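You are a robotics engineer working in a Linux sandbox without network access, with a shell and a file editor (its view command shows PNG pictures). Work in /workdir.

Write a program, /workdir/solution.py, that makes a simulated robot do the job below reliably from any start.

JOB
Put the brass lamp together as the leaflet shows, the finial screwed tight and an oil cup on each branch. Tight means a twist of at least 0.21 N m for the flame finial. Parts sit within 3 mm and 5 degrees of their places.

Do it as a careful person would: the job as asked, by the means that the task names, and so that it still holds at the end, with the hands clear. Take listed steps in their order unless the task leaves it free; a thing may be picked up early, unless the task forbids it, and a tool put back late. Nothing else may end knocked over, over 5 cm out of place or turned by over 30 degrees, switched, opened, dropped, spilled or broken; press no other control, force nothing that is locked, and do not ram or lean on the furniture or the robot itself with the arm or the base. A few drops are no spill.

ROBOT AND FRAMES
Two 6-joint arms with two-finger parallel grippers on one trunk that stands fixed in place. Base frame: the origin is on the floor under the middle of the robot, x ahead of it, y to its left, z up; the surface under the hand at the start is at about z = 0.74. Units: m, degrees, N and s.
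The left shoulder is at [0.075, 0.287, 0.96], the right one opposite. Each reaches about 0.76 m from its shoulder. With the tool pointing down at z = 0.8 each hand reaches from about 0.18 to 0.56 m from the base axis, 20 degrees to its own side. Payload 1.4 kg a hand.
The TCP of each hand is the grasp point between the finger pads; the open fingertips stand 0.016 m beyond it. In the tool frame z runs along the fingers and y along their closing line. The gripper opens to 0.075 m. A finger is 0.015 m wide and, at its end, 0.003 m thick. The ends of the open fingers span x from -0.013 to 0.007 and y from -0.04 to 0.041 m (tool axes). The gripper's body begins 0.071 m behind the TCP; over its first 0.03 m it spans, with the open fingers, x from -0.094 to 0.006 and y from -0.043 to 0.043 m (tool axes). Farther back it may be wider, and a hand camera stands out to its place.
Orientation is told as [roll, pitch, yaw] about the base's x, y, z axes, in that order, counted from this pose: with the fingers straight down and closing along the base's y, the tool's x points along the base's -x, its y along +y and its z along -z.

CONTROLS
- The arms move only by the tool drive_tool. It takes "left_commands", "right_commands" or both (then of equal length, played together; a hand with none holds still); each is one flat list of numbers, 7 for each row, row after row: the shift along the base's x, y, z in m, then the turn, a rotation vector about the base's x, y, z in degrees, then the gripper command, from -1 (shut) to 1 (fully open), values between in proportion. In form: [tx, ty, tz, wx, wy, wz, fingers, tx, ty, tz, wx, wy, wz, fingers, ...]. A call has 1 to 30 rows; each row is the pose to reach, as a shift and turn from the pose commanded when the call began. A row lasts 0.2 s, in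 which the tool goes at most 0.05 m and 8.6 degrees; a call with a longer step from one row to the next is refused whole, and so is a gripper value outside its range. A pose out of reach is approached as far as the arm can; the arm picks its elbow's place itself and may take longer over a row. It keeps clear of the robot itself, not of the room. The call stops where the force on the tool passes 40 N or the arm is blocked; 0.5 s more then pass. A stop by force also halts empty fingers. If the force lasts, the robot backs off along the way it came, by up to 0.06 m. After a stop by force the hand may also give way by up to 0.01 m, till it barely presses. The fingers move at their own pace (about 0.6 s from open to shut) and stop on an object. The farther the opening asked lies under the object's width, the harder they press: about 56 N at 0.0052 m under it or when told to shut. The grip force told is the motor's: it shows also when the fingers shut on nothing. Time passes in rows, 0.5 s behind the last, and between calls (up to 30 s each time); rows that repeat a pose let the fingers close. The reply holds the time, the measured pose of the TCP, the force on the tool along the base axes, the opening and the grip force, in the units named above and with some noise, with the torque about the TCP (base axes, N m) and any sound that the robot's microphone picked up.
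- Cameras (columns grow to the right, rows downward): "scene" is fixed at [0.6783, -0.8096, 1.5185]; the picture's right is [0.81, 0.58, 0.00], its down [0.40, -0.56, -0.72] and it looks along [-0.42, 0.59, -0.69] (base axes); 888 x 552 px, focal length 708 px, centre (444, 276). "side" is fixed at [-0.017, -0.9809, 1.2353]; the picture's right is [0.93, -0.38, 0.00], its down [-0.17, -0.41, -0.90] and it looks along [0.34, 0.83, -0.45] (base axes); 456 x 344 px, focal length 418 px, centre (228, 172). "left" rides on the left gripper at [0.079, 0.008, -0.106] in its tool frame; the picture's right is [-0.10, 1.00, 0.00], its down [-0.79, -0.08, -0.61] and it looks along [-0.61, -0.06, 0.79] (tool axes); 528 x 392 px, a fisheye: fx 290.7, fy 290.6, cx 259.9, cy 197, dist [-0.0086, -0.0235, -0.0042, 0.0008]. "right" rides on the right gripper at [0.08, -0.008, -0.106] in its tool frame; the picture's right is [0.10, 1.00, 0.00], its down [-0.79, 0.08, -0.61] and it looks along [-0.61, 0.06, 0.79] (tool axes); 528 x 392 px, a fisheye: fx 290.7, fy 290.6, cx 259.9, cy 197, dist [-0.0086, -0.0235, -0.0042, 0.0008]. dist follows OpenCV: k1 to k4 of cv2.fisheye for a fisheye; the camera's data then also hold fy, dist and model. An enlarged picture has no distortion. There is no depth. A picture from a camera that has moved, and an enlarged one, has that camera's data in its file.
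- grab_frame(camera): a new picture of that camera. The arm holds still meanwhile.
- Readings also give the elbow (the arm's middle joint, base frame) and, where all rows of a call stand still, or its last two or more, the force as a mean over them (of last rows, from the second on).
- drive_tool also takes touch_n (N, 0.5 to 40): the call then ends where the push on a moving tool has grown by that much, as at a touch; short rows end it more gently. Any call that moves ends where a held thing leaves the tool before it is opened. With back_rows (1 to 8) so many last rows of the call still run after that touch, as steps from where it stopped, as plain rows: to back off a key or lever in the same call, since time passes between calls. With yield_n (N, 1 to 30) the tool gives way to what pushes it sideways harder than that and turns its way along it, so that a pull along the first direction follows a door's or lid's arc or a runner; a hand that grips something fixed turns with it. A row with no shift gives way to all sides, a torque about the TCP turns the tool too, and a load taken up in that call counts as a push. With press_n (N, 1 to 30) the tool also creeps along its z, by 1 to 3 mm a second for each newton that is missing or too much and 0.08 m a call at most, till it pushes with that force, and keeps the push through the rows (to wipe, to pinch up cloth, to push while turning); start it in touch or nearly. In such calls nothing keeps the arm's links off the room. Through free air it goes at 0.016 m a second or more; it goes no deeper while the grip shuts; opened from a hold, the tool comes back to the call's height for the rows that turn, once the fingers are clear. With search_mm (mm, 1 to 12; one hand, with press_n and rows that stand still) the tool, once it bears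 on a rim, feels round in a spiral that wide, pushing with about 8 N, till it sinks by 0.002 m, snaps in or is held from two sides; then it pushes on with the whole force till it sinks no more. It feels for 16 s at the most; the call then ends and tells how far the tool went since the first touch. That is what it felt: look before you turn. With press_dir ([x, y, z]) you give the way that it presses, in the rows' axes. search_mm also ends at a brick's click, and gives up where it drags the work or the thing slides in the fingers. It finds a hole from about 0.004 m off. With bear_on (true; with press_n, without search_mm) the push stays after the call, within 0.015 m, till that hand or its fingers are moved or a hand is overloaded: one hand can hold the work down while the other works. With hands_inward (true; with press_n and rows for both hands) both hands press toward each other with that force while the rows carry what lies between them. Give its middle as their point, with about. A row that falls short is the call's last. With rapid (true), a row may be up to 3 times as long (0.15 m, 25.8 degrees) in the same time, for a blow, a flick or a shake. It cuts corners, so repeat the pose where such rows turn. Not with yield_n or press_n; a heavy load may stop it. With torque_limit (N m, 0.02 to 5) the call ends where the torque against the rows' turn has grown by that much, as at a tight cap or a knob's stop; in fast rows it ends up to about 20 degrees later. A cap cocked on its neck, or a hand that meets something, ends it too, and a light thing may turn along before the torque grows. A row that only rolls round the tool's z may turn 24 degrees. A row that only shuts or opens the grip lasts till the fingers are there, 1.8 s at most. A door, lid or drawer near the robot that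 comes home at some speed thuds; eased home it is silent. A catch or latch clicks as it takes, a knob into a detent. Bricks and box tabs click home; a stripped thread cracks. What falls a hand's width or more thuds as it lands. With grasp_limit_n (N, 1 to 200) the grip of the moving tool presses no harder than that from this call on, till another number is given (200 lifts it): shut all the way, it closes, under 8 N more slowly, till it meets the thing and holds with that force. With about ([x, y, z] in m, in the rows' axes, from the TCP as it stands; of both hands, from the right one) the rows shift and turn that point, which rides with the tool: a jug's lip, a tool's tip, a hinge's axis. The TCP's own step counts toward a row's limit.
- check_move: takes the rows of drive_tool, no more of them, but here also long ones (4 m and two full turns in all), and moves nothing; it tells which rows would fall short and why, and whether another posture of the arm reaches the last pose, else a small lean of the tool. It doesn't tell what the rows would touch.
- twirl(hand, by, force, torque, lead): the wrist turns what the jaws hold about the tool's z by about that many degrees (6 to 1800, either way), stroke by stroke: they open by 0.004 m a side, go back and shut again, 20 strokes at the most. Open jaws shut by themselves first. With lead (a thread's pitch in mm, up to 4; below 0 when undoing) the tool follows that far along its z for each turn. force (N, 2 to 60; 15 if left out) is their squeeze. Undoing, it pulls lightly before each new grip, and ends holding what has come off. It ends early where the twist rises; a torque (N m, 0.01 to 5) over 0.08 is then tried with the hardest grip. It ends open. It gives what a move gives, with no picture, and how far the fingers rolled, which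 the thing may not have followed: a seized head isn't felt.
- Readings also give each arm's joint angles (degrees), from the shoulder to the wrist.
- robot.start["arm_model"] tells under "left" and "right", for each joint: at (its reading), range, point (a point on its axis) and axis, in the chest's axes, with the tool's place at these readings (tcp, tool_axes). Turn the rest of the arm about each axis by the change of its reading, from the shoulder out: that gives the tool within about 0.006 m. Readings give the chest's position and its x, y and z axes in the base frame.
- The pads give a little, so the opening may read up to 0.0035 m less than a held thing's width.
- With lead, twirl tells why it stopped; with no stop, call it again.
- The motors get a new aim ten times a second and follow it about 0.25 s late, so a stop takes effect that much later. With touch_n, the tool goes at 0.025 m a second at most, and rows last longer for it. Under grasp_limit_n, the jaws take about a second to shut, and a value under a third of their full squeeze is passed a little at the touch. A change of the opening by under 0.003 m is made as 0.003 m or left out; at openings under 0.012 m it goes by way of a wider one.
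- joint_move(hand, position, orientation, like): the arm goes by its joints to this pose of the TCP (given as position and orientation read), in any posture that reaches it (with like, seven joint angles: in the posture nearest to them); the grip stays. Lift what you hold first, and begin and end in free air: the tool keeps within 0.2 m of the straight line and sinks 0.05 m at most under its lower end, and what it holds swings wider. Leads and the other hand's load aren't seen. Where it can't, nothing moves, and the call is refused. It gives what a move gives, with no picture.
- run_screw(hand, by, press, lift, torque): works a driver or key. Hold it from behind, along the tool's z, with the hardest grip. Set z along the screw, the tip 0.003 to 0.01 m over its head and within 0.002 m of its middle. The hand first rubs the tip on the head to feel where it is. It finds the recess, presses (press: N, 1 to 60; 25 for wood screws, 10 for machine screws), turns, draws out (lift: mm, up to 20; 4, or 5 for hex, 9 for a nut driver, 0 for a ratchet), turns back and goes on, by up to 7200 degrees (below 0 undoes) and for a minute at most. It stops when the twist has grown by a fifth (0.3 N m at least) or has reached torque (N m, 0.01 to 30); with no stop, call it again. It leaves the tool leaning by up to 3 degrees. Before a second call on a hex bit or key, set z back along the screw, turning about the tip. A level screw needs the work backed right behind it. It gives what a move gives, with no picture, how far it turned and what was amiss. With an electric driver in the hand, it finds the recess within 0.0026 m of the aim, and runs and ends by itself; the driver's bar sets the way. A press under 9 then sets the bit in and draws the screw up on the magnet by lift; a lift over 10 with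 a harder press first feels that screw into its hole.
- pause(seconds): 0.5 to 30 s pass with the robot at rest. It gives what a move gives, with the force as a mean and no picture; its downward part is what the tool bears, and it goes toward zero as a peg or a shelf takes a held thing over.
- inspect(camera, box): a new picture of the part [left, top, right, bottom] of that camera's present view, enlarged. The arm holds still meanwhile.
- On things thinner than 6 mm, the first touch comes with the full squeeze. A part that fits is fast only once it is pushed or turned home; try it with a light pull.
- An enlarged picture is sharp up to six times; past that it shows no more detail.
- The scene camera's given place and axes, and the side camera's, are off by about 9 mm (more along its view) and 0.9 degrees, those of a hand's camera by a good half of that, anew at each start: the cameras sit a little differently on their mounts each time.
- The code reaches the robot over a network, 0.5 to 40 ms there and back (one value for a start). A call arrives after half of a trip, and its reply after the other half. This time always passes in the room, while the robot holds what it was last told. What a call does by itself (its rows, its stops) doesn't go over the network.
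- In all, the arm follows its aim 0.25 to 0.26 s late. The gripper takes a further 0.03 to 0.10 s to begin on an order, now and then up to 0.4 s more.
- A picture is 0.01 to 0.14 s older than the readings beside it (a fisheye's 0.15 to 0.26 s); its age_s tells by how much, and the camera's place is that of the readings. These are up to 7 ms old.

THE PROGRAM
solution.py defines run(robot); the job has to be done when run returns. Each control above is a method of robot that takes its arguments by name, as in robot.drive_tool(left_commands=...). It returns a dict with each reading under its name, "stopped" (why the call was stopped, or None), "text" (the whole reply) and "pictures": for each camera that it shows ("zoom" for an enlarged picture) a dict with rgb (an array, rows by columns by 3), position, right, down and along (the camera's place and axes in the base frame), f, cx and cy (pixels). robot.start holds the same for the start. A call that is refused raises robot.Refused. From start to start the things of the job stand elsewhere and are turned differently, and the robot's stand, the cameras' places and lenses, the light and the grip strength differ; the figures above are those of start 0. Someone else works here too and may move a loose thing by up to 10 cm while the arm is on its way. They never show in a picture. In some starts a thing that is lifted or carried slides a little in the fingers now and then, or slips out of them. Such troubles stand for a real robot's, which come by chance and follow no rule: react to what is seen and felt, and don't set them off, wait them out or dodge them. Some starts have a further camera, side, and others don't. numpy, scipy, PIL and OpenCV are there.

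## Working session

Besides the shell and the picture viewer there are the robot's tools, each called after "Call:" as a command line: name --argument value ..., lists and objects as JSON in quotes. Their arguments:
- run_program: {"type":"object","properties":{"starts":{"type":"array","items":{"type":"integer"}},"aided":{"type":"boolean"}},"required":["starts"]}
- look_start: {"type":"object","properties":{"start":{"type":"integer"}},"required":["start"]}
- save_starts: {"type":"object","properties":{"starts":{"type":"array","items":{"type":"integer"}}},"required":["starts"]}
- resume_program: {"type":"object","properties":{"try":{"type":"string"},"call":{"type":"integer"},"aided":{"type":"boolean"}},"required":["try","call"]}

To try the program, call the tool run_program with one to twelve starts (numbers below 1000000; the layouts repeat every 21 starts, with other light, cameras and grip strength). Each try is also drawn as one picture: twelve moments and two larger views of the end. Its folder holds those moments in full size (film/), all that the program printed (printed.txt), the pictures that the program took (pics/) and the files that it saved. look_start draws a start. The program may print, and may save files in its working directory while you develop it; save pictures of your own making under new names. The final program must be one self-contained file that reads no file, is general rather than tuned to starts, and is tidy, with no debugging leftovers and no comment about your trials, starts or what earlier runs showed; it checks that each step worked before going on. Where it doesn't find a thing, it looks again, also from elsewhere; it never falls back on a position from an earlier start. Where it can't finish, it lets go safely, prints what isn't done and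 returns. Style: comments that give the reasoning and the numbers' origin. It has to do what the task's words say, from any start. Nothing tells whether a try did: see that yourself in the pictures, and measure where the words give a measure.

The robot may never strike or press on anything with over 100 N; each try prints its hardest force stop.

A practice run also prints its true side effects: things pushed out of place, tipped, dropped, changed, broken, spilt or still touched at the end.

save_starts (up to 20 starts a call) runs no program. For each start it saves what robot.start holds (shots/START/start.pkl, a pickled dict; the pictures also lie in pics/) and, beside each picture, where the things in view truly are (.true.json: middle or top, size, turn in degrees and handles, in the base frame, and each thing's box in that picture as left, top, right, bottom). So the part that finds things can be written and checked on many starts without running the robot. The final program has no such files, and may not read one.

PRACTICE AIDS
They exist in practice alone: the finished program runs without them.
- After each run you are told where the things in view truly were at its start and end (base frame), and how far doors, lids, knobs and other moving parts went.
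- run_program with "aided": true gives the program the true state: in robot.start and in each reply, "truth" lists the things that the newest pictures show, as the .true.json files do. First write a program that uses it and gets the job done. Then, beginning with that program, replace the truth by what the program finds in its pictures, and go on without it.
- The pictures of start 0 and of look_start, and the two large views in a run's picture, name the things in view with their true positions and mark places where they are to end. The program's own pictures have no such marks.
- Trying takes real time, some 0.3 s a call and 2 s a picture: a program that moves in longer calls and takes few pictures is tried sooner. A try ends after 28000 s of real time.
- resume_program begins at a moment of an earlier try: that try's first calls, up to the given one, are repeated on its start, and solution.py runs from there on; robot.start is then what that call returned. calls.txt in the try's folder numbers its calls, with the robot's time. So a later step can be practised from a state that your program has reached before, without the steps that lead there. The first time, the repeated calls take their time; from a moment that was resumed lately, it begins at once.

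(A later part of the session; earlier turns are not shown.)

```bash
cd /workdir; cat src/finding.py
```

```text
from moves import *


# --- Finding things ------------------------------------------------------------------------------------------

AREA = np.array([[0.15, -0.85], [0.9, 0.85]])       # the part of the table that is searched
PLACES = np.array([(x, y, TABLE) for x in np.arange(0.26, 0.58, 0.015) for y in np.arange(-0.54, 0.55, 0.015)])  # in easy reach
LANDMARKS = ('foot', 'dish', 'bowl')
BAND = 0.004        # m: the strip round an outline that tells what a thing stands against


def on_level(view, px, height=0.0):
    """Where the rays of the pixels come down to that height over the table."""
    C = view.camera.T
    d = view.rays(px) @ C[:3, :3].T
    return C[:3, 3] + d * ((TABLE + height - C[2, 3]) / np.minimum(d[..., 2], -0.05))[..., None]


def pixels(view, points):
    return view.project(apply(inv(view.camera.T), points))


def tints(rgb):
    """How brassy, how red and how light a colour is, as logarithms, so that light and cast only shift them."""
    return np.stack([brassiness(rgb), np.log((rgb[..., 0] + 5) / (rgb[..., 1] + 5)), np.log(rgb[..., 1] + 5)])


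class Chart:
    """What a picture shows where, going by its colours against those of the table."""

    def __init__(self, bench, view, table=None):
        self.bench, self.view, self.back = bench, view, inv(view.camera.T)
        colours = tints(view.level(0))
        if table is None:
            X = np.array([(x, y, TABLE) for x in np.arange(0.33, 0.65, 0.01) for y in np.arange(-0.6, 0.6, 0.01)])
            found = np.array([self.at(c, X[~bench.screen(view.camera)(view.camera.T[:3, 3], X)]) for c in colours])
            table = np.median(np.c_[found[:, found[2] > 3], [0.08, 0.3, 4]], axis=1)
        self.table = table
        yellow, red, light = colours - table[:, None, None]
        # Measured against the table: brass is 0.6 yellower, the block 0.15 yellower and as much less red.
        self.brass, self.white, self.dark = yellow > 0.3, (light > 0.55) & (yellow < 0.2), np.clip(-light - 0.3, 0, 1)
        self.wood = np.clip(np.minimum(2 * yellow, yellow - red), -0.1, 0.3) * ~self.brass * ~self.white
        self.bare, self.paper = (np.abs(yellow) < 0.2) & (np.abs(red) < 0.13) & (np.abs(light) < 0.5), None

    def at(self, image, points):
        return sample(image, self.view.project(apply(self.back, points)))

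    def open(self, step, margin=0.0025):
        """The pixels whose rays reach the table clear of the arms and of all things found, tried at every step-th."""
        view = self.view
        X = on_level(view, np.stack(np.meshgrid(np.arange(0, view.w, step), np.arange(0, view.h, step)), -1) + step // 2)
        free = ((X[..., :2] > AREA[0]) & (X[..., :2] < AREA[1])).all(-1)
        hidden = self.bench.screen(view.camera, self.bench.loose('block')[0], margin=margin)
        free[free] = np.concatenate([~hidden(view.camera.T[:3, 3], part) for part in np.array_split(X[free], 16)])
        return np.repeat(np.repeat(free, step, 0), step, 1)[:view.h, :view.w]

    def remainder(self):
        """Blank out all that is accounted for. Unlike the floor, the leaflet is white with brass printed on it."""
        free, self.back = self.open(4, 0.003), inv(self.view.camera.T)
        self.white, self.wood, self.dark = self.white * free, self.wood * free, self.dark * free
        ink = self.brass & free & (cv2.blur(self.white.astype(np.float32), (15, 15)) > 0.4)
        self.paper = self.white * np.minimum(cv2.blur(ink.astype(np.float32), (71, 71)) / 0.02, 1)
        self.paper -= 0.7 * (free & ~self.white & ~self.brass)
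        return self


def stencils(kind):
    """Groups of points on and round the block or the leaflet, each with the colour it should or should not have."""
    def patch(xs, ys, z):
        return np.array([(x, y, z) for x in xs for y in ys]) / 1000

    if kind == 'block':     # its four holes stand in a row, 45 mm apart
        across, along, holes = np.linspace(-36, 36, 4), np.linspace(-84, 84, 7), np.linspace(-67.5, 67.5, 4)
        rim = [patch(*side, 9) for s in (1, -1) for side in (([64 * s], along), (across, [110 * s]))]
        return [(patch(across, along, 18), 'wood', 4), (np.vstack(rim), 'wood', -3),
                (patch([-30, -25], np.r_[holes - 2, holes + 2], 18), 'dark', 1), (patch([-27], [-45, 0, 45], 18), 'dark', -1)]
    lean, along, up = turn([0, 1, 0], 30), np.linspace(-200, 200, 11), (20, 45, 70)
    return [(np.vstack([patch([0], along, z) for z in (12, 70, 140)]) @ lean.T, 'paper', 2),
            (patch([0], along, 10) @ lean.T, 'paper', 0.7), (patch([-6, -16], along, 0), 'white', -0.7),
            *((np.vstack([patch([0], [204 * s], z) for z in up]) @ lean.T, 'paper', 0.25) for s in (1, -1)),
            *((np.vstack([patch([0], [218 * s], z) for z in up]) @ lean.T, 'white', -0.15) for s in (1, -1))]


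def find_fixture(thing, charts, nearest):
    """Try the block or the leaflet at all places beyond an x and at all turns, then ever more finely."""
    places = np.array([(x, y, TABLE) for x in np.arange(nearest, 0.9, 0.02) for y in np.arange(-0.6, 0.6, 0.02)])
    poses = pose(turn(UP, np.arange(-180, 180, 15.0) / (1 if thing.kind == 'block' else 6))[:, None], places).reshape(-1, 4, 4)
    draw = np.random.default_rng(0)
    for scatter in (0.01, 0.007, 0.004, 0.002, 0.001, 0):
        score = sum(weight * np.concatenate([chart.at(getattr(chart, colour), apply(part, points)).mean(1)
                                             for part in np.array_split(poses, 10)])
                    for chart in charts for points, colour, weight in stencils(thing.kind))
        poses = np.repeat(poses[np.argsort(-score)[:250]], 30, 0)
        poses = poses @ pose(turn(UP, draw.normal(0, 400 * scatter, len(poses))), draw.normal(0, scatter, (len(poses), 3)) * [1, 1, 0])
    log('fixture', thing.kind, score.max(), poses[0][:3, 3] * 100, heading(poses[0][:3, 0]))  # DEV
    if score.max() > 1:     # about what one clear view gives
        thing.frame.put(poses[0], resting(0.005, 2))
        thing.lost = False


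def settle_on(bench, view, guesses, need):
    """Fit each guess (thing, pose, doubt, bonus) and keep the best, if it is good enough."""
    best, before = (need, None), [(thing, thing.T) for thing, *_ in guesses]
    for thing, T, cov, bonus in guesses:
        if thing.refuted is not None and norm((T - thing.refuted)[:3, 3]) < 0.015 and angle(T[2, :3], thing.refuted[2, :3]) < 15:
            bonus -= 0.08
        thing.frame.put(T, cov)
        # The guess is made from this very picture, so the camera's own doubt matters only for the table's place.
        table = bench.belief.spread(thing.frame, view.camera, T[:3, 3])
        trace = Trace(view, view.camera.T, thing.shape, T, table, bench.screen(view.camera, thing))
        if trace.refine((0.005, 0.003)) > need - 0.25:
            trace.refine((0.002, 0.001))
        if trace.worth + bonus > best[0] - 0.12:
            trace = trace.polished()
        if trace.share > 0.45 and trace.worth + bonus > best[0]:
            best = trace.worth + bonus, thing, trace, cov
        log('      guess', thing.kind, T[2, :3], heading(T[:3, 0]), bonus, trace.worth, trace.share)  # DEV
    for thing, T in before:
        thing.frame.put(T, resting(0.01, 10))
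    if best[1]:
        _, thing, trace, cov = best
        show(trace, thing.kind + '!', 0)  # DEV
        thing.frame.put(trace.guess, cov + resting(0.1, 0))
        bench.accept(trace, thing.frame)
        thing.lost, thing.fitting = False, None
        DEV.found(bench, thing, view)  # DEV
    return bool(best[1])


def identify(bench, chart, at):
    """Tell which lost part makes the brass round a point of an enlarged picture, by its outline, and place it."""
    view, found = chart.view, []
    scale = norm(at - view.camera.T[:3, 3]) / view.f / 0.0012        # shrunk to 1.2 mm a pixel
    image = cv2.resize((2 * chart.brass - 1).astype(np.float32) * chart.open(6), None, fx=scale, fy=scale, interpolation=cv2.INTER_AREA)
    pad, middle = 70, pixels(view, at)
    image, band = np.pad(image, pad), np.ones((2 * int(BAND / 0.0012) + 1,) * 2, np.uint8)
    for kind in {thing.kind for thing in bench.lost()}:
        thing = min((t for t in bench.lost() if t.kind == kind), key=lambda t: norm(t.centre - at))
        shape, mine = thing.shape, []
        for rest in RESTS[kind] + FALLEN.get(kind, []) * thing.seen:
            period = 360 if abs(rest[0][2]) < 1 or kind in LYING else SYMMETRY.get(kind, 1)
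            for R in turn(UP, np.arange(0, period, 6.0 if period == 72 else 12.0)):
                height = apply(laid(kind, rest, R, at), shape.centre)[2] - TABLE
                px = pixels(view, apply(laid(kind, rest, R, on_level(view, middle, height)), shape.pts)) * scale
                corner = px.min(0) - len(band)
                px = ((px - corner) * 16).astype(np.int32)
                inside = np.zeros(px.max(0)[::-1] // 16 + len(band), np.uint8)
                for hull in shape.hulls:
                    cv2.fillConvexPoly(inside, cv2.convexHull(px[hull]), 1, cv2.LINE_8, 4)
                around = cv2.dilate(inside, band) - inside
                if all(np.less(inside.shape, image.shape)):
                    kernel = (inside / inside.sum() - 0.6 * around / around.sum()).astype(np.float32)
                    _, score, _, place = cv2.minMaxLoc(cv2.matchTemplate(image, kernel, cv2.TM_CCORR))
                    place = on_level(view, middle + (np.array(place) - pad - corner) / scale, height)
                    loose = rest != UPRIGHT
                    cov = resting(0.003, 6 * (period > 1)) + doubt(0.0015, 5) * loose
                    # A part's underside has fewer marks to miss than its top, so it has to fit clearly better.
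                    mine.append((thing, laid(kind, rest, R, place), cov, 0.3 * (score - 1.5) - 0.05 * (rest not in RESTS[kind])))
        found += sorted(mine, key=lambda guess: -guess[3])[:8]
    found = sorted(found, key=lambda guess: -guess[3])[:16]
    return settle_on(bench, view, [guess for guess in found if guess[3] > max(found[0][3] - 0.1, -0.22)], 0.62)


def review(bench, chart):
    """Give up as lost any loose part that should show in the picture and does not."""
    view = chart.view
    for thing in bench.things:
        if not (thing.lost or thing.fitted or thing.kind in FIXTURES or thing.frame.parent):
            X = thing.skin()[::10]
            X = X[chart.at(view.rgb.max(2), X) > 0]
            X = X[~bench.screen(view.camera, thing, margin=0.004)(view.camera.T[:3, 3], X)]
            thing.lost = len(X) > 0.06 * len(thing.skin()) and chart.at(chart.brass, X).mean() < 0.3
            if thing.lost: log('MISSING', thing.kind, view.name, thing.centre * 100)  # DEV


def anchor(bench, camera):
    """Correct a camera's pose by a few things that are known; false if it stays too unsure to go by.

    While it is unsure, only things that are too large to be mistaken will do."""
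    def sure(thing):
        return np.trace(bench.belief.spread(thing.frame, bench.cameras[camera], thing.centre)[:3, :3]) < 0.012 ** 2

    known = sorted((t for t in bench.things if not t.lost and t.kind not in FIXTURES), key=lambda t: -t.shape.radius)
    if not any(thing.kind in LANDMARKS for thing in known):
        for thing in known:
            thing.lost = True
        return True
    marks = 0
    for thing in known:
        if marks < 4 and (thing.kind in LANDMARKS or sure(thing)):
            marks += bool(glance(bench, camera, thing, 0.7))
    log('SURVEY', camera, marks)  # DEV
    return marks > 0 or sure(known[0])


def survey(bench, camera):
    """Look for all lost parts in one camera's view. Gives its chart in a list, if it could be used."""
    if not anchor(bench, camera):
        return []
    view = bench.snap(camera)
    chart = Chart(bench, view)
    review(bench, chart)
    left = chart.brass & chart.open(3)
    for _ in range(30):
        count, labels, stats, middles = cv2.connectedComponentsWithStats(left.astype(np.uint8))
        at = on_level(view, middles, 0.012)
        size = norm(at - view.camera.T[:3, 3]) / view.f
        area = stats[:, 4] * size ** 2 * (np.arange(count) > 0)
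        k = area.argmax()
        if area[k] < 0.00015 or not bench.lost():
            break
        blob = labels == k
        around = (cv2.dilate(blob.astype(np.uint8), np.ones((9, 9))) > 0) & ~blob
        # Brass with white all round it is printed on the leaflet, or lies beyond the table.
        zoom = chart.white[around].mean() < 0.5 and bench.snap(camera, at[k], norm(stats[k, 2:4]) * size[k] / 2 + 0.012)
        log('   blob', at[k] * 100, area[k] * 1e6, bool(zoom))  # DEV
        if zoom and DEV.dump: DEV.keep(bench, zoom, chart.table, at[k])  # DEV
        if zoom and identify(bench, Chart(bench, zoom, chart.table), at[k]):
            x, y = np.nonzero(left.T)
            left[y, x] = ~bench.screen(view.camera, bench.loose('block')[0], margin=0.0025)(
                view.camera.T[:3, 3], on_level(view, np.column_stack([x, y])))
        else:
            left &= ~blob
    DEV.keep(bench, view)  # DEV
    return [chart]


# Poses of the left hand from which its camera overlooks the table: x, y, azimuth and tilt. They are
# 0.28 m over the table, so 0.06 m over the rod, and at the right they are mirrored.
LOOKOUTS = [(0.32, 0.13, -20, 15), (0.31, 0.45, 30, 12), (0.46, 0.2, 0, 22), (0.45, 0.47, 15, 20), (0.24, 0.25, -50, 12)]


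def look_from(bench, arm, x, y, azimuth, tilt):
    s = -MIRROR[arm.side]
    try:
        park(bench, bench.other(arm))
        arm.grip(0.075)
        travel(bench, arm, pose(tilted(azimuth * s, tilt), [x, y * s, 1.02]))
    except Trouble:     # wherever the hand has got to, it sees something
        arm.relax()
    return survey(bench, arm.side)


def find_all(bench):
    """Find whatever part is lost: in the scene camera's view, then from ever more places with the hands'."""
    strays = [thing for thing in bench.lost() if thing.seen]
    if bench.lost():
        for arm in bench.arms:
            park(bench, arm)
        survey(bench, 'scene')
    for thing in strays:
        if not thing.lost:      # from far off, a part that has tumbled may pass for upright
            arm = bench.nearest(thing)
            face(bench, arm, thing.centre, whole(thing))
            thing.lost = True
            survey(bench, arm.side)
        elif thing.fitting:     # it was last on its way to the lamp, and may have got there
            thing.fitting.confirm(thorough=True)
    arms = sorted(bench.arms, key=lambda arm: sum(norm(SHOULDER[arm.side] - thing.centre) for thing in bench.lost()))
    for place in LOOKOUTS:
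        for arm in arms:
            if bench.lost():
                look_from(bench, arm, *place)
            if bench.lost():
                survey(bench, 'scene')
    if bench.lost():
        raise Missing('not found: ' + ', '.join(thing.kind for thing in bench.lost()))


def firm_ground(bench, charts):
    """The edges of a stretch that is surely table: between the parts and the patches that show its bare colour."""
    bare = np.any([chart.at(chart.bare, PLACES[:, None] + circle(0.025, 0, 12)).all(1) for chart in charts], 0)
    parts = [thing.centre for thing in bench.things if thing.kind not in FIXTURES]
    return ConvexHull(np.vstack([*parts, PLACES[bare]])[:, :2]).equations


def get_ready(bench):
    """Raise the hands, calibrate their cameras, and find all things. Till then the hands keep above the rod."""
    kinds = ['foot', *ORDER, *FIXTURES]
    bench.things = [Thing(bench, kind, pose(p=[0.45, 0, 0]), resting(0.1, 0)) for kind in kinds]
    for arm in bench.arms:
        lean = turn(np.cross(arm.T[:3, 3] - SHOULDER[arm.side], UP), 15)
        arm.follow([pose(lean @ arm.T[:3, :3], [*arm.T[:2, 3], 1.02])])
    bench.clutter = np.array([(x, y, TABLE + ROD) for x in np.arange(0.2, 0.8, 0.02) for y in np.arange(-0.7, 0.7, 0.02)])
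    for arm in bench.arms:
        park(bench, arm)
    for arm in bench.arms:
        bench.calibrate(arm)
    survey(bench, 'scene')
    charts = [chart.remainder() for arm in bench.arms for chart in look_from(bench, arm, *LOOKOUTS[0])]
    park(bench, bench.arms[1])
    charts += [chart.remainder() for chart in survey(bench, 'scene')]
    find_all(bench)
    foot, = bench.loose('foot')
    find_fixture(bench.loose('block')[0], charts, 0.25)
    find_fixture(bench.loose('leaflet')[0], charts, foot.T[0, 3] + 0.08)     # it stands behind the work
    foot.fitted, bench.clutter = True, np.zeros((0, 3))
    for thing in bench.things:
        thing.seen = True
    bench.ground = firm_ground(bench, charts)
```

```bash
cd /workdir; cat src/job.py src/main.py
```

```text
from turns import *
from finding import *


# --- The job -------------------------------------------------------------------------------------------------

YAWS = turn(UP, np.arange(0, 360, 15.0))
SOCKETS = pose(turn(UP, np.arange(0, 360, 90.0))) @ pose(p=[0.0185, 0, 0.018])
PIN = [0.06, 0, 0.0217]     # where a cup sits on its branch
TRIES = 12      # at one step, counting those that only make it possible


def seats_for(bench, kind):
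    """The free places on the lamp for a part of this kind."""
    taken = bench.fitted(kind)
    if kind == 'branch':
        places = [T for T in SOCKETS if all(norm(T[:2, 3] - other.frame.local[:2, 3]) > 0.01 for other in taken)]
        return Seats(kind, bench.fitted('ring') * len(places), places)
    if kind == 'cup':
        free = [branch for branch in bench.fitted('branch') if all(cup.frame.parent is not branch.frame for cup in taken)]
        return Seats(kind, [branch for branch in free for _ in YAWS], np.tile(pose(YAWS, PIN), (len(free), 1, 1)))
    return Seats(kind, bench.fitted('foot') * len(YAWS), pose(YAWS, [0, 0, LEVELS[kind]]))


def lamp_to_be(bench, kind):
    """Points of the lamp as it will stand when a part of this kind is due, its branches turned any way."""
    clouds = [np.zeros((0, 3))]
    for earlier in dict.fromkeys(ORDER[:ORDER.index(kind) + (kind in PEGS)]):
        places = pose(p=[0, 0, LEVELS.get(earlier, LEVELS['ring'])])
        if earlier in PEGS:
            places = places @ pose(YAWS) @ SOCKETS[0] @ pose(p=np.multiply(PIN, earlier == 'cup'))
        clouds.append(apply(bench.fitted('foot')[0].T @ places, SHAPE[earlier].skin()[::8]).reshape(-1, 3))
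    return np.vstack(clouds)


@contextmanager
def supposing(bench, points=np.zeros((0, 3)), ring=0.0):
    """Plan as if these points were in the way, too, and the ring were turned by so many degrees."""
    frame = bench.fitted('ring')[0].frame if ring else bench.fitted('foot')[0].frame
    before = bench.clutter, frame.local
    bench.clutter, frame.local = np.vstack([bench.clutter, points]), frame.local @ pose(turn(UP, ring))
    try:
        yield
    finally:
        bench.clutter, frame.local = before


def free_spots(bench, thing, count=10):
    """So many free places on the table near the arms, each with the thing turned and laid in all ways."""
    foot = bench.fitted('foot')[0].T[:3, 3]
    others = np.vstack([bench.clutter] + [t.skin() for t in bench.things if t is not thing])
    room = cKDTree(others[:, :2]).query(PLACES[:, :2])[0] - thing.shape.radius
    margin = -(PLACES[:, :2] @ bench.ground[:, :2].T + bench.ground[:, 2]).max(1) - thing.shape.radius / 2
    far = norm((PLACES[:, None] - np.array(list(SHOULDER.values())))[..., :2])
    cost = (np.exp(-room / 0.02) * 3 + 50 * (room < 0.012) + np.exp(-margin / 0.01) + np.exp((0.15 - norm(PLACES - foot)) / 0.02)
            + np.exp((far.min(1) - 0.52) / 0.04) + np.exp((0.27 - far.min(1)) / 0.03))
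    chosen = []
    for k in range(count):
        handy = (far.max(1) - 0.58, far[:, 0] - 0.5, far[:, 1] - 0.5)[k % 3]     # for both arms, or for one
        chosen.append(PLACES[np.argmin(cost + np.minimum(np.exp(handy / 0.03), 4))])
        cost = cost + 9 * (norm(PLACES - chosen[-1]) < 0.06)
    rests = RESTS[thing.kind][:PUT_WAYS.get(thing.kind, 1)]
    if thing.upset:
        rests = [(up, ON_EDGE[thing.kind]) for up in circle(1, 0, 5)]
    return np.vstack([laid(thing.kind, rest, YAWS[::2], place) for place in chosen for rest in rests])


def shift_part(bench, thing, seats, direct=np.inf):
    """Move a part on the table to where it is better to take for the seats; false if nothing is gained."""
    spots = free_spots(bench, thing, 4 if seats and direct < np.inf else 10)
    onward, upset = np.zeros(len(spots)), thing.upset
    if seats and not upset:
        alike = 12 if thing.kind in ROUND else 1
        onward = np.repeat([Way(bench, thing, seats, T, FAIR + 2, 120).cost for T in spots[::alike]], alike)
    way = Way(bench, thing, Spots(spots, 2 * onward, drop=0.002))
    log('RELAY', thing.kind, direct, onward.min(), way.cost, way.arm and (way.arm.side, onward[way.seat]))  # DEV
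    if not way.arm or onward[way.seat] > direct - 0.8:
        return False
    take(bench, way.arm, thing, way.grip)
    put_down(bench, way.arm, spots, 2 * onward)
    thing.failures.pop()
    thing.lost |= upset     # from its edge it may roll or tip
    return True


def neighbours(bench, thing):
    """The loose parts that may be in the hand's way at this one, the nearest first."""
    def apart(other):
        return norm(other.centre - thing.centre) - other.shape.radius

    return sorted((t for t in bench.things if t.kind in ORDER and not t.fitted and t is not thing and apart(t) < 0.13), key=apart)


def effort(bench, thing, ignore=()):
    return Way(bench, thing, Spots(thing.T[None], ignore=ignore)).cost


def ease(bench, thing):
    """Make a part easier to take: clear a neighbour away if that is what it needs, else rake it nearer."""
    others = neighbours(bench, thing)
    crowded = effort(bench, thing, others) < min(effort(bench, thing) - 0.5, FAIR + 1)
    stroke = () if crowded else best_rake(bench, thing)
    if stroke:
        return rake(bench, thing, *stroke)
    if not any(shift_part(bench, other, None) for other in sorted(others, key=lambda t: round(min(effort(bench, thing, [t]), 9)))):
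        raise Trouble(f'the {thing.kind} is out of reach')


def fetch(bench, thing):
    """Bring a part nearer if it would be hard to take once the lamp has grown."""
    for _ in range(8):
        try:
            find_all(bench)
            with supposing(bench, lamp_to_be(bench, thing.kind)):
                cost = effort(bench, thing, neighbours(bench, thing))
            log('fetch', thing.kind, cost)  # DEV
            if cost < FAIR + 1:
                return
            DEV.save(bench)  # DEV
            if not shift_part(bench, thing, None):
                ease(bench, thing)
        except Trouble as trouble:
            log('TROUBLE', trouble)  # DEV
            recover(bench)


def ring_turns(bench):
    """Turns of the ring to think of, the smallest first. It is led by a branch, so it needs one."""
    return sorted(range(-160, 181, 20), key=abs) if 0 < len(bench.fitted('branch')) < 4 else [0]


def advance(bench, kind):
    """Take one step toward fitting a part of this kind: fit it, or make that possible."""
    seats, best = seats_for(bench, kind), (np.inf, None, None, 0)
    for degrees in ring_turns(bench):
        toll = 0.5 * bool(degrees) + abs(degrees) / 250
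        with supposing(bench, ring=degrees):
            for thing in bench.loose(kind):
                way = Way(bench, thing, seats, limit=best[0] - toll)
                best = (way.cost + toll, thing, way, degrees) if way.arm else best
        if best[0] < toll + 1.6:
            break
    cost, thing, way, degrees = best
    log('PLAN', kind, cost, way and (way.arm.side, way.grip, way.seat), degrees)  # DEV
    if way is None or way.cost > FAIR:
        anywhere = seats
        if len(ring_turns(bench)) > 1:
            anywhere = Seats(kind, bench.fitted('ring') * 12, pose(YAWS[::2]) @ SOCKETS[0], ignore=bench.fitted(kind))
        for other in sorted(bench.loose(kind), key=lambda t: t is not thing):
            if shift_part(bench, other, anywhere, way.cost if way else np.inf):
                return
    if way is None:
        return ease(bench, min(bench.loose(kind), key=lambda t: effort(bench, t, neighbours(bench, t))))
    if degrees:
        return turn_ring(bench, degrees)
    take(bench, way.arm, thing, way.grip)
    try:
        fitting = Fitting(bench, way.arm, seats)
    except Trouble:     # it sits in the fingers otherwise than planned
        return put_down(bench, way.arm, free_spots(bench, thing))
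    fitting.run()


def aim_branches(bench):
    """Turn the ring so that all four pins are in reach, as it will not turn once the finial is tight."""
    grips, costs = Grips.of('cup'), []
    plain = np.flatnonzero((grips.cost < 0.3) & (grips.T[:, 2, 2] < -0.65) & (grips.T[:, 2, 0] < 0.3))
    turns = range(-45, 45, 10)
    for degrees in (0, *turns):
        with supposing(bench, lamp_top(bench), degrees):
            spaces, worst = [Space(bench, arm, other=False) for arm in bench.arms], 0
            for branch in bench.fitted('branch'):
                seats, cost = Seats('cup', [branch] * 6, pose(YAWS[:6], PIN)), 9
                T, pads = seats.poses @ grips.T[plain, None], grips.pad[plain]
                for space in spaces:
                    cost = cheapest(seats.bound(space.arm, T, pads[:, None]),
                                    lambda i, j: seats.surcharge(space, T[i, j], pads[i], 0.047), cost)[0]
                worst = max(worst, cost)
        costs.append(worst + 0.4 * bool(degrees))
        if costs[0] < 0.8:
            break
    log('AIM', np.array(costs))  # DEV
    bench.aimed = True
    turn_ring(bench, (0, *turns)[np.argmin(costs)])


def lamp_top(bench):
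    foot = bench.fitted('foot')[0].T
    return np.vstack([apply(foot @ pose(p=[0, 0, LEVELS[kind]]), SHAPE[kind].skin()) for kind in ('bowl', 'bead', 'finial')])


def recover(bench):
    """After a mishap: put down what is held, note what has slipped, and get the hands into the open."""
    for arm in sorted(bench.arms, key=lambda arm: arm.held is None):
        for attempt in range(3):
            with suppress(Trouble):
                arm.relax()
                if arm.holds() and lift_off(bench, arm):
                    put_down(bench, arm, free_spots(bench, arm.held))
                stuck = arm.holds()
                if arm.held:
                    abandon(arm)
                if stuck or attempt or Space(bench, arm).clearance(arm.q, arm.width) < 0.01:
                    let_go(bench, arm, 0.004)
                park(bench, arm)
                break


def follow_lamp(bench):
    """After a mishap, make sure of where the lamp stands: it is loose, and may have been pushed or turned."""
    foot, = bench.fitted('foot')
    marks = [foot, *bench.fitted('bowl'), *bench.fitted('dish')]
    for arm in bench.arms:
        arm.mistrust(0.003)
    foot.frame.loosen(resting(0.004, 0))
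    for camera in ('scene', *SIDES):
        if camera in SIDES:
            face(bench, bench.arms[SIDES.index(camera)], foot.centre, whole(foot))
        found = [glance(bench, camera, thing) for thing in marks]
        if False in found and True not in found:
            foot.frame.loosen(resting(0.03, 0))
            log('LAMP MOVED')  # DEV
            found = [glance(bench, camera, thing) for thing in marks]
        if True in found:
            break
    for ring in bench.fitted('ring'):
        ring.frame.loosen(resting(0, 5))
        compare(bench, whole(ring, *bench.fitted('branch')), [camera])


def check_lamp(bench):
    """Look the finished lamp over, with the hands clear. A cup that has come off is put on again."""
    for arm in bench.arms:
        park(bench, arm)
    for cup in bench.fitted('cup'):
        for thing in (cup, cup.fitting.holder):
            thing.frame.loosen(doubt(0.0007, 1.5))
        cup.lost = not witnessed(bench, cup, cup.fitting.holder)
        if cup.lost or not cup.fitting.seated():
            cup.fitted = False
            cup.frame.put(cup.T, doubt(0.002, 2))
            raise Trouble('a cup is not on its seat')
    for arm in bench.arms:
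        park(bench, arm)
    bench.checked = True


def steps_left(bench):
    """What is still to do, in the leaflet's order: the name of each step, and how to get on with it."""
    steps = []
    for n, kind in enumerate(ORDER):
        if kind == 'bowl' and not bench.aimed:
            steps.append(('turning the branches into reach', aim_branches))
        if len(bench.fitted(kind)) <= ORDER[:n].count(kind):
            steps.append((f'fitting a {kind}', partial(advance, kind=kind)))
        if kind == 'finial' and not bench.tight:
            steps.append(('tightening the finial', lambda bench: Spanner(bench).run()))
    return steps + [('looking the lamp over', check_lamp)] * (not bench.checked)


def assemble(bench):
    """Work through the steps, putting things right after each mishap, as long as there is headway."""
    for thing in bench.things:
        if bench.fitted('dish'): break  # DEV
        if thing.kind in ORDER:
            fetch(bench, thing)
    tries = Counter()
    while steps_left(bench):
        left = len(steps_left(bench))
        tries[left] += 1
        if tries[left] > TRIES:
            return
        try:
            DEV.save(bench)  # DEV
            if tries[left] > 1:
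                follow_lamp(bench)
            review(bench, Chart(bench, bench.snap('scene')))
            find_all(bench)
            steps_left(bench)[0][1](bench)
        except Trouble as trouble:
            log('TROUBLE', trouble)  # DEV
            tries[left] += TRIES // 3 * isinstance(trouble, Missing)
            recover(bench)
from job import *


def run(robot):
    bench = Bench(robot)
    DEV.bench = bench  # DEV
    try:
        get_ready(bench)
        assemble(bench)
    except Trouble as trouble:
        print(f'Cannot go on: {trouble}.')
    left = [name for name, _ in steps_left(bench)]
    if left:
        recover(bench)
    print('Not done: ' + ', '.join(left) + '.' if left else 'The lamp is together and its finial is tight.')
```

```bash
cd /workdir; cat src/moves.py
```

```text
from plan import *


# --- Looking -------------------------------------------------------------------------------------------------

def park(bench, arm):
    if norm(difference(arm.T, arm.home)[:3]) > 0.03:
        travel(bench, arm, arm.home)


def glance(bench, camera, thing, need=0.6):
    """Measure a thing in an enlarged picture: true if it is there, false if not, None if it is out of sight."""
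    reach = 3 * np.sqrt(np.trace(bench.belief.spread(thing.frame, bench.cameras[camera], thing.centre)[:3, :3]))
    return bench.measure(bench.snap(camera, thing.centre, thing.shape.radius + 0.008 + reach), thing, need=need)


def face(bench, arm, at, subjects, worker=None, poses=()):
    """Put the hand where its camera sees the subjects (things, with the shapes to look for) round a point.

    Beside a working arm it looks across that arm's own view, as things will be at the first of the poses
    which that arm is to take, and keeps clear of all of them."""
    azimuth, dip, distance = (a.ravel() for a in np.meshgrid(np.arange(-180, 180, 12), (5, 20, 35, 50, 65),
                                                             (0.22, 0.27, 0.33, 0.42)))
    # The point is put 14 degrees off the fingers' direction: well above the fingertips in the picture.
    R, sight = tilted(azimuth, 76 - dip), tilted(azimuth, 90 - dip)[..., 2]
    T = pose(R, at - sight * distance[:, None] - R @ arm.camera.local[:3, 3])
    bound, space = strain(arm, T) + 5 * distance + np.abs(dip - 28) / 60, Space(bench, arm)
    if worker:
        centres, radii = worker.balls(worker.reach(np.array([worker.T, *poses]))[0])
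        space.other = np.vstack(centres), np.tile(radii, len(centres))
        now, worker.T = worker.T, poses[0]
        bound += 2 * (unit(sight * [1, 1, 0]) @ unit((at - worker.camera.T[:3, 3]) * [1, 1, 0])) ** 2
    targets = [(shape, thing.T, None, bench.screen(arm.camera, thing, arms=[worker] * bool(worker))) for thing, shape in subjects]
    if worker:
        worker.T = now

    def surcharge(batch):
        cost = np.where(space.clearance(arm.reach(T[batch])[0], arm.width) > 0.022, 0, np.inf)
        for k in np.flatnonzero(cost == 0):
            for target in targets:
                trace = Trace(arm.lens, T[batch[k]] @ arm.camera.local, *target)
                cost[k] += 2.5 * (1 - trace.draw() * trace.share) ** 2
        return cost

    for _ in range(3):
        place = cheapest(bound, surcharge)[1]
        if place is None:
            break
        log('face', arm.side, azimuth[place], dip[place], distance[place])  # DEV
        try:
            return travel(bench, arm, T[place])
        except Trouble:
            bound += 3 * (norm(T[:, :3, 3] - T[place][:3, 3]) < 0.08)


def whole(*things):
    return [(thing, thing.shape) for thing in things]


def compare(bench, subjects, cameras):
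    """Measure things in the same pictures, where the errors of cameras and arms cancel.

    Gives, for each camera and thing, whether it was found (1), missed (-1) or out of sight (0)."""
    middles = np.array([apply(thing.T, shape.centre) for thing, shape in subjects])
    at = middles.mean(0)
    radius = max(norm(middle - at) + shape.radius for middle, (_, shape) in zip(middles, subjects))
    found = []
    for camera in cameras:
        view = bench.snap(camera, at, radius + 0.003)
        found.append([{True: 1, False: -1, None: 0}[bench.measure(view, *subject)] for subject in subjects])
    return np.array(found)


# --- Taking a part and putting it down -----------------------------------------------------------------------

SLIDING = doubt(0.0005, 1)      # how far a part commonly creeps in the fingers on its way


def close_on(arm, thing, G, pad):
    """Shut the fingers on a thing, which they centre between them."""
    arm.grip(0.0, 200)
    off = apply(inv(arm.T), apply(thing.T @ G, pad))[1]
    thing.frame.put(shifted(thing.T, -off * arm.T[:3, 1]), doubt(0, 0), arm)
    arm.held, arm.pad, arm.span = thing, pad, max(arm.width, 0.001)
    arm.slipped(doubt([0.0015, 0.0008, 0.0015], [2.5, 4, 2.5], arm.T[:3, :3]))


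def lift_off(bench, arm):
    """Raise the held part straight up till it is clear of the rod or of any peg. False if it does not come.

    Each step aims 0.012 m over where the hand is, so it pulls with about 6 N: too little to lift the lamp."""
    thing, foot = arm.held, bench.fitted('foot')[0].T
    place = apply(inv(foot), thing.T[:3, 3])
    clear = arm.T[2, 3] + (ROD - place[2] if thing.kind in LEVELS and norm(place[:2]) < 0.015 else -1)
    goal, stalls = max(clear + 0.009, arm.T[2, 3] + (0.017 if thing.kind in PEGS else 0.007)), 0
    with suppress(Trouble):     # the arm may get no higher
        while stalls < 2 and arm.T[2, 3] < goal:
            before, up = arm.T[2, 3], shifted(arm.T, 0.012 * UP)
            arm.follow([*shifted(up, circle(0.002, 0, 8)[:8 * stalls]), up], 0.006, free=False)
            stalls = stalls + 1 if arm.T[2, 3] < before + 0.005 else 0
            log('   lift', (arm.T[2, 3] - before) * 1000, (goal - arm.T[2, 3]) * 1000, arm.force)  # DEV
    return stalls < 2 and arm.T[2, 3] > clear


def abandon(arm):
    """Count the hand as empty. What it held has to be found anew."""
    arm.held.frame.put(arm.held.T, doubt(0.01, 10))
    arm.held.lost, arm.held = True, None


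def take(bench, arm, thing, k):
    """Take the thing off the table with its grip number k, and measure how it sits in the fingers."""
    grips = Grips.of(thing.kind)
    G, width, pad = grips.T[k], grips.width[k], grips.pad[k]
    thing.failures.append((arm, G))
    on_lamp = thing.centre[2] > TABLE + 0.04
    thing.origin = thing.origin if on_lamp else thing.T
    park(bench, bench.other(arm))
    arm.grip(grips.opening[k])
    travel(bench, arm, standoff(thing.T @ G, 0.05))
    for by, within in ((0.012, 0.003), (0.0, 0.001)):
        thing.frame.loosen(resting(0.0005, 0 if thing.kind in ROUND else 0.5))
        if not glance(bench, arm.side, thing):
            thing.lost, thing.refuted = True, thing.T
            raise Trouble(f'the {thing.kind} is not where it was')
        arm.settle(standoff(thing.T @ G, by), within)
    log('before close', difference(arm.T, thing.T @ G) * 1000)  # DEV
    if norm(difference(arm.T, thing.T @ G)[:3]) > 0.005:
        raise Trouble(f'the fingers do not get round the {thing.kind}')
    DEV.width = width  # DEV
    close_on(arm, thing, G, pad)
    log('closed', arm.width * 1000, width * 1000)  # DEV
    if not 0.45 * width - 0.002 < arm.width < width + 0.006:
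        abandon(arm)
        let_go(bench, arm)
        raise Trouble(f'the fingers missed the {thing.kind}')
    if on_lamp and not lift_off(bench, arm):
        abandon(arm)
        let_go(bench, arm)
        raise Trouble(f'the {thing.kind} is stuck on the lamp')
    thing.fitting, raised = None, shifted(arm.T, 0.012 * UP)
    arm.follow([raised, standoff(raised, 0.04)], 0.01)
    if not glance(bench, arm.side, thing):
        raise Trouble(f'the {thing.kind} is not in the fingers as it should be')
    log('in hand', arm.width * 1000, difference(thing.frame.local, inv(G)) * [1e3, 1e3, 1e3, 57, 57, 57])  # DEV


def let_go(bench, arm, spare=SPARES[0]):
    """Open the fingers as far as there is room, and draw them away."""
    space = Space(bench, arm)
    widths = opened(arm.width, np.linspace(spare, 0.003, 4))
    gap = space.clearance(np.tile(arm.q, (4, 1)), widths, floor=0.005)
    arm.held = None
    arm.relax()
    arm.grip(widths[np.argmax(np.minimum(gap, 0.002))])
    withdraw(bench, arm)


def put_down(bench, arm, poses, extra=0.0):
    """Set the held thing down in the best of the poses; if it is held too badly for those, where it came from."""
    thing, extra = arm.held, np.append(extra + np.zeros(len(poses)), np.max(extra) + 3)
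    poses = np.vstack([poses, thing.origin[None]])
    try:
        spot = poses[best_seat(bench, arm, Spots(poses, extra, drop=0.007))]
    except Trouble:     # the hand would meet the table first, so the part has to fall a little way
        spot = poses[best_seat(bench, arm, Spots(poses, extra, drop=0.04))]
    centres, radii = hand_balls(spot @ inv(thing.frame.local), opened(arm.width))
    raised = shifted(spot, max(TABLE - 0.004 - (centres[:, 2] - radii).min(), 0) * UP)
    log('put down', thing.kind, spot[:3, 3] * 100, heading(spot[:3, 0]), spot[2, :3])  # DEV
    park(bench, bench.other(arm))
    travel(bench, arm, standoff(raised @ inv(thing.frame.local), 0.045))
    arm.slipped(SLIDING)
    glance(bench, arm.side, thing)
    arm.follow([shifted(raised, 0.012 * UP) @ inv(thing.frame.local)])
    # The table is felt: the arm's height is known to a millimetre or two only.
    with suppress(Trouble):
        for height in (0.004, -0.001, -0.006, -0.01):
            arm.follow([shifted(raised, height * UP) @ inv(thing.frame.local)], 0.003, free=False)
            log('   down', height * 1000, difference(thing.T, raised) * 1000, arm.force)  # DEV
            if thing.T[2, 3] - raised[2, 3] > height + 0.0045:
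                break
    thing.frame.put(shifted(spot, (thing.T - spot)[:3, 3] * [1, 1, 0]), resting(0.003, 0 if thing.kind in ROUND else 4) + TEETER * (thing.kind in LYING))
    thing.fitting = None
    let_go(bench, arm)
    thing.lost = not glance(bench, arm.side, thing)


def relief(thing, spread):
    """A function that gives the height of a part's top at places, or the most within so many cells of them."""
    skin, cell = thing.skin(), 0.0025
    corner = skin[:, :2].min(0) - 5 * cell
    i, j = np.rint((skin[:, :2] - corner) / cell).astype(int).T
    heights = np.zeros((j.max() + 6, i.max() + 6))
    np.maximum.at(heights, (j, i), skin[:, 2])
    heights = cv2.dilate(heights, np.ones((2 * spread + 1,) * 2))
    return lambda places: sample(heights, (places[..., :2] - corner) / cell)


def rake_strokes(bench, thing, out, length):
    """The cost, the arm and the first pose of each arm's best stroke that draws a part against a direction."""
    grid = np.arange(-0.06, 0.06, 0.004)
    tips = np.array([(x, y, 0) for x in grid for y in grid]) + [*thing.centre[:2], TABLE + 0.004]
    tips = tips[cKDTree(thing.skin()[:, :2]).query(tips[:, :2])[0] < 0.035]
    wide, narrow, finger = relief(thing, 1), relief(thing, 0), FINGER_BALLS[FINGER_BALLS[:, 2] > -0.02]

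    def rise(top, T):
        """How far the finger has to rise to lie on the part."""
        centres = apply(T, finger[:, :3] * [1, 0, 1])
        return np.maximum(top(centres) - centres[..., 2] + 2 * finger[:, 3], 0).max(-1)

    for arm in bench.arms:
        azimuth = heading(thing.centre - SHOULDER[arm.side])
        if angle(out, turn(UP, azimuth)[:, 0]) > 80:        # a finger that is pushed tip first digs into the table
            continue
        R = np.array([tilted(azimuth + aside, tilt) @ turn(UP, roll)
                      for aside in (-15, 0, 15) for tilt in (35, 42, 48, 53, 57) for roll in (-90, -70, 70, 90)])
        T, space = pose(R, tips[:, None] - R @ [0, 0, 0.016]).reshape(-1, 4, 4), Space(bench, arm, [thing], other=False)
        T = T[np.isfinite(strain(arm, T))]
        # Best is a finger that comes down beside the part, has much of it to climb, and draws through its middle.
        start = rise(wide, T)
        hook = np.min([np.max([rise(narrow, shifted(T, side * np.cross(UP, out) - s * out)) for s in (0.008, 0.015, 0.022)], 0)
                       for side in (-0.003, 0.003)], 0) - start
        bound = (start / 0.005 + 4 * np.exp(-hook / 0.004) + np.abs((apply(T, [0, 0, 0.016]) - thing.centre) @ np.cross(UP, out)) / 0.025
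                 + sum(strain(arm, shifted(T, by)) for by in (0, 0.035 * UP, -length * out)) / 3 + thing.failed(arm, inv(thing.T) @ T))

        def surcharge(batch):
            way = 0.04 * UP, 0 * UP, -length / 2 * out, -length * out, 0.04 * UP - length * out
            q = arm.reach(np.array([shifted(T[batch], by) for by in way]))[0]
            return crowding(space.clearance(q, 0.0, floor=0.008).min(0), 0.003)

        cost, place = cheapest(bound, surcharge, 5, 400)
        if place:
            log('      stroke', arm.side, cost, start[place] * 1000, hook[place] * 1000, out)  # DEV
            yield cost, arm, T[place]


def best_rake(bench, thing):
    """A stroke down a free lane, toward a place at which the part would be better to take; or None."""
    skin, others = thing.skin()[::10, :2], np.vstack([other.skin() for other in bench.things if other is not thing])
    others = cKDTree(others[others[:, 2] < TABLE + 0.03, :2])
    lengths, lanes, best = np.arange(0, 0.165, 0.01), [], (np.inf,)
    for out in circle(1, 0, 24):
        shifts = -np.outer(lengths, out)
        room = others.query(skin + shifts[:, None, :2])[0].min(1)
        far = np.min([norm((thing.centre + shifts - shoulder)[:, :2]) for shoulder in SHOULDER.values()], 0)
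        free = np.flatnonzero((np.minimum.accumulate(room) > min(0.012, room[0] - 0.002)) & (far < far[0] - 0.015))
        ends = [(Way(bench, thing, Spots(there[None]), there, 6, 200).cost / 3 + 8 * lengths[k] + 10 * max(far[k] - 0.6, 0), lengths[k])
                for k in free[::-5] for there in [shifted(thing.T, shifts[k])]]
        lanes += [(*min(ends), out)] if ends else []
    for worth, length, out in sorted(lanes, key=lambda lane: lane[0]):
        if worth + 0.8 < best[0]:
            for cost, arm, T in rake_strokes(bench, thing, out, min(length, 0.06) + 0.02):
                best = min(best, (worth + cost, arm, T, out, min(length, 0.06) + 0.02), key=lambda stroke: stroke[0])
    return best[1:]


def rake(bench, thing, arm, T, out, length):
    """Draw a part nearer that no grip can reach. With the camera turned to the side the hand can lie lower,
    and the tip of the shut fingers then gets 0.06 m farther than a pinch does."""
    log('RAKE', thing.kind, arm.side, T[:3, 3] * 100, T[2, :3], out, length * 1000)  # DEV
    hold = inv(thing.T) @ T
    thing.failures.append((arm, hold))
    park(bench, bench.other(arm))
    arm.grip(0.0)
    travel(bench, arm, shifted(T, 0.05 * UP - 0.02 * unit((T[:3, 3] - SHOULDER[arm.side]) * [1, 1, 0])))
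    thing.lost = True
    if glance(bench, arm.side, thing):
        T = shifted(T, (thing.T @ hold - T)[:3, 3] * [1, 1, 0])
        arm.follow([shifted(T, 0.035 * UP)])
        arm.follow([shifted(T, -0.003 * UP)], 0.005, free=False)
        log('   raking', difference(arm.T, T) * 1000, arm.force)  # DEV
        arm.follow([shifted(T, -0.003 * UP - length * out)], 0.005, free=False)
        log('   raked', difference(arm.T, T) * 1000, arm.force)  # DEV
        arm.follow([shifted(arm.T, 0.04 * UP)], 0.008, free=False)
        thing.frame.put(shifted(thing.T, (0.02 - length) * out), resting(0.015, 30))


# --- Fitting a part ------------------------------------------------------------------------------------------

class Fitting:
    """A held part on its way down to its seat."""

    def __init__(self, bench, arm, seats):
        j = best_seat(bench, arm, seats)
        self.bench, self.arm, self.thing, self.seats = bench, arm, arm.held, seats
        self.holder, self.place, self.depth = seats.holders[j], seats.places[j], seats.depth
        self.kind, self.aside = self.thing.kind, np.zeros(3)
        self.threads = self.kind in STACK[:-1]      # whether it goes down the rod
        self.below = self.holder if self.kind in PEGS else bench.fitted(STACK[STACK.index(self.kind) - 1])[0]
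        self.subjects = [*whole(self.thing), (self.holder, self.holder.shape if self.kind in PEGS else SHAPE['tip'])]
        if self.kind == 'finial':   # little of the rod shows over the bead
            self.subjects.insert(0, *whole(self.below))
        self.cameras = [arm.side, bench.other(arm).side]
        self.thing.fitting = self

    def hand(self, height):
        """The tool's pose with the part so high above its seat."""
        return shifted(self.holder.T @ shifted(self.place, height * UP) @ inv(self.thing.frame.local), self.aside)

    def off(self):
        return difference(self.thing.T, self.holder.T @ self.place)

    def look(self):
        """Measure the part against its seat. If no camera finds both, the hands may not be where they seem."""
        bench, mine = self.bench, np.array([thing is self.thing for thing, _ in self.subjects])
        for again in (False, True):
            found = compare(bench, self.subjects, self.cameras)
            if min(found[:, mine].min(), found[:, ~mine].max(1).min()) < 1:
                found = np.vstack([found, compare(bench, self.subjects, ['scene'])])
            part, seat = found[:, mine].max(1), found[:, ~mine].max(1)
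            if np.minimum(part, seat).max() == 1 or again and found.min() == 0 and part.any() and seat.any():
                break
            if again:
                raise Trouble(f'the {self.kind} and its seat are not both to be seen')
            log('NO PAIR', found.ravel())  # DEV
            for arm in bench.arms:
                arm.mistrust(0.03)
                arm.loosen(9 * PLAY)
        log('off', self.off() * [1e3, 1e3, 1e3, 57, 57, 57], 'sd', np.sqrt(np.diag(self.bench.belief.spread(self.thing.frame, self.holder.frame, self.thing.T[:3, 3]))) * [1e4, 1e4, 1e4, 570, 570, 570])  # DEV

    def approach(self):
        bench, arm, low = self.bench, self.arm, self.hand(self.depth * (self.kind == 'finial'))
        travel(bench, arm, self.hand(self.depth + 0.02))
        mouth = apply(self.holder.T @ self.place, [0, 0, self.depth * (self.kind != 'branch')])
        face(bench, bench.other(arm), mouth, self.subjects + whole(self.below) * self.threads, arm,
             [self.hand(self.depth + 0.003), swung(low, arm.pad, self.seats.swing(low, arm.pad))])
        self.take_bearings(SLIDING)

    def take_bearings(self, sliding):
        """The rod looks much the same at any height, so the cameras first find the part that is on it."""
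        self.arm.slipped(sliding)
        if self.threads:
            compare(self.bench, whole(self.below), self.cameras)
        self.look()

    def line_up(self):
        """Hold the part 3 mm over the mouth, till fresh pictures show it there. Each move of the arm
        scatters by about 0.6 mm, so it is no use asking for much less."""
        self.aside = np.zeros(3)
        for _ in range(4):
            self.arm.settle(self.hand(self.depth + 0.003), 0.001)
            self.arm.slipped(SLIDING / 9)
            self.look()
            if norm(self.off()[:2]) < 0.0012 and self.off()[2] < self.depth + 0.005:
                break

    def sink(self, height, stir=0.0):
        """Aim the part at a height above its seat, rubbing it round a circle of radius stir on the way."""
        round_trip = shifted(self.hand(height), circle(stir, 0, 10)[[*range(10), 0]]) if stir else []
        self.arm.follow([*round_trip, self.hand(height)], 0.01 if stir else 0.002, free=False)
        log('   sink', height * 1000, stir * 1000, self.off() * [1e3, 1e3, 1e3, 57, 57, 57], self.arm.force)  # DEV

    def work_down(self, height, stirs=(0.002, 0.0035, 0.0035)):
        """Take the part down to that height, feeling for the way where it catches; false if it stays caught.

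        It is never aimed more than 7 mm under where it is, so the soft arm presses with 3 or 4 N at most."""
        left = list(stirs)
        while self.off()[2] > height + 0.0015:
            before = self.off()[2]
            aim = max(before - 0.007, height - 0.003)
            self.sink(aim)
            while self.off()[2] > max(before - 0.003, height + 0.0015):
                if not left:
                    return False
                self.sink(aim, left.pop(0))
        return True

    def enter(self):
        """Get the part well on its way: on the rod, past the step where the thread ends, 14 mm down. The
        finial drops 3.5 mm before it meets the thread, and there it stands by itself."""
        way_in = {'branch': 0.008, 'cup': 0.006, 'finial': 0.003}.get(self.kind, 0.02)
        for _ in range(4):
            self.line_up()
            if self.work_down(max(self.depth - way_in, 0.001)):
                if self.kind != 'finial':
                    return
                self.arm.slipped(SLIDING)
                self.look()
                if self.off()[2] < self.depth - 0.0015 and norm(self.off()[:2]) < 0.002:
                    return
            if not lift_off(self.bench, self.arm):      # what is held fast has found its way in after all
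                return
            for arm in self.bench.arms:
                arm.loosen(4 * PLAY)
            self.take_bearings(9 * SLIDING)
        raise Trouble(f'the {self.kind} does not go on')

    def lower(self):
        """Let a part down the rod as far as the hand can go. Before the rod's tip meets the palm, the hand
        swings down round its pinch, in a grip so light that the part stays upright."""
        arm, space = self.arm, Space(self.bench, self.arm)
        swing, done = self.seats.swing(self.hand(0), arm.pad), 0.0

        def go(height, degrees):
            T = swung(self.hand(height), arm.pad, degrees)
            q, room = arm.reach(T)
            if room < 1 or space.clearance(q, arm.width) < 0.001:
                return False
            arm.follow([T], 0.008, free=False)
            error = difference(arm.T, T)
            log('   lowered', height * 1000, degrees, error * 1000, arm.force)  # DEV
            self.aside += 0.6 * error[:3] * [1, 1, 0]   # where the rod pushes the hand, it gives way
            return error[2] < 0.007 and norm(error[3:]) < 0.05

        for height in np.linspace(self.off()[2], -0.001, int(self.off()[2] / 0.018) + 2)[1:]:
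            if swing > 3 and not done and self.seats.swing(self.hand(height - 0.005), arm.pad) > 0 and self.kind != 'ring':
                arm.grip(0.0, 14)
                done = swing
            if not go(height, done):
                break

    def press(self):
        """Push a branch or a cup home."""
        self.work_down(0.001)
        for beyond in (0.006, 0.014):
            self.sink(-beyond, 0.0015)
            if self.off()[2] < 0.0005:
                break

    def suppose(self, height=0.0, yaw=0.0, more=0.0):
        """Take the part to be at rest so high over its seat. The finial stands on top of its thread."""
        height += (self.depth - 0.0035) * (self.kind == 'finial')
        rest, cov = self.seats.rest(self.holder, shifted(self.place, height * UP) @ pose(turn(UP, yaw)))
        self.thing.frame.put(rest, cov + more, self.holder.frame)

    def confirm(self, thorough=False):
        """Look for the part on its seat, then hanging over it. It ends up fitted, to be taken anew, or lost."""
        thing, wide = self.thing, doubt([0.002, 0.002, 0.005], 8)
        guesses = [(0, 0, 0), (0, 0, wide)]
        if thorough:
            period = SYMMETRY.get(self.kind, 180 * (self.kind == 'finial'))
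            guesses += [(0, yaw, wide) for yaw in np.arange(24, period - 10, 24)]
            guesses += [(-0.005 if self.kind == 'finial' else self.depth - 0.014 * self.threads, 0, wide)]
        for guess in guesses:
            self.suppose(*guess)
            thing.lost = False      # so that it hides what is behind it
            thing.lost = not witnessed(self.bench, thing, self.below)
            if not thing.lost:
                thing.fitted = self.seated()
                break
        if not thing.fitted:
            thing.frame.put(thing.T, doubt(0.002, 2))
        elif self.threads:      # it rests on the part below, which tells its place better than pictures do
            T = self.holder.T @ pose(turn(UP, heading(thing.frame.local[:3, 0])), self.place[:3, 3])
            self.bench.belief.learn(thing.frame, self.holder.frame, T, np.linalg.inv(doubt(0.0003, [0.3, 0.3, 99])), np.zeros(6))

    def seated(self):
        """Whether the part is within the 3 mm and 5 degrees of the task. The finial has its thread still to go.

        Some error of sight is allowed for: sideways a part that is down has no play to speak of, and on the
        rod it either slides home or hangs at the end of the thread, 10 mm or more too high."""
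        local = self.thing.frame.local
        room = [0.0045, 0.0045, 0.011 if self.kind == 'finial' else 0.0055 if self.threads else 0.0027]
        log('seated', self.kind, (local[:3, 3] - self.place[:3, 3]) * 1000, angle(local[:3, 2], UP))  # DEV
        return norm((local[:3, 3] - self.place[:3, 3]) / room) < 1 and angle(local[:3, 2], UP) < 5.5

    def release(self):
        """Let go, and see whether the part sits on its seat."""
        self.suppose()
        self.thing.lost = True
        let_go(self.bench, self.arm)
        self.confirm()
        if not self.thing.fitted:
            raise Trouble(f'the {self.kind} is not on its seat')

    def run(self):
        try:
            self.approach()
            self.enter()
        except Trouble:
            log('ENTERING FAILED', self.arm.holds(), self.off() * 1000)  # DEV
            astray = norm(self.off()[:2]) > 0.015 or self.off()[2] > self.depth + 0.01
            if astray or self.arm.holds() and lift_off(self.bench, self.arm):
                raise
        # From here on, a part that leaves the fingers is guided to its seat.
        with suppress(Trouble):
            if self.arm.holds() and self.kind != 'finial':
                self.press() if self.kind in PEGS else self.lower()
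        self.release()


def witnessed(bench, thing, below):
    """Whether the cameras see a part on the lamp where it is thought to be; in doubt, a hand looks closely."""
    found = compare(bench, whole(below, thing), bench.cameras)[:, 1]
    if found.sum() < 2:
        face(bench, bench.nearest(thing), thing.centre, whole(thing))
        found = np.r_[found, compare(bench, whole(below, thing), SIDES)[:, 1]]
    log('witnessed', thing.kind, found)  # DEV
    return found.sum() > 0
```

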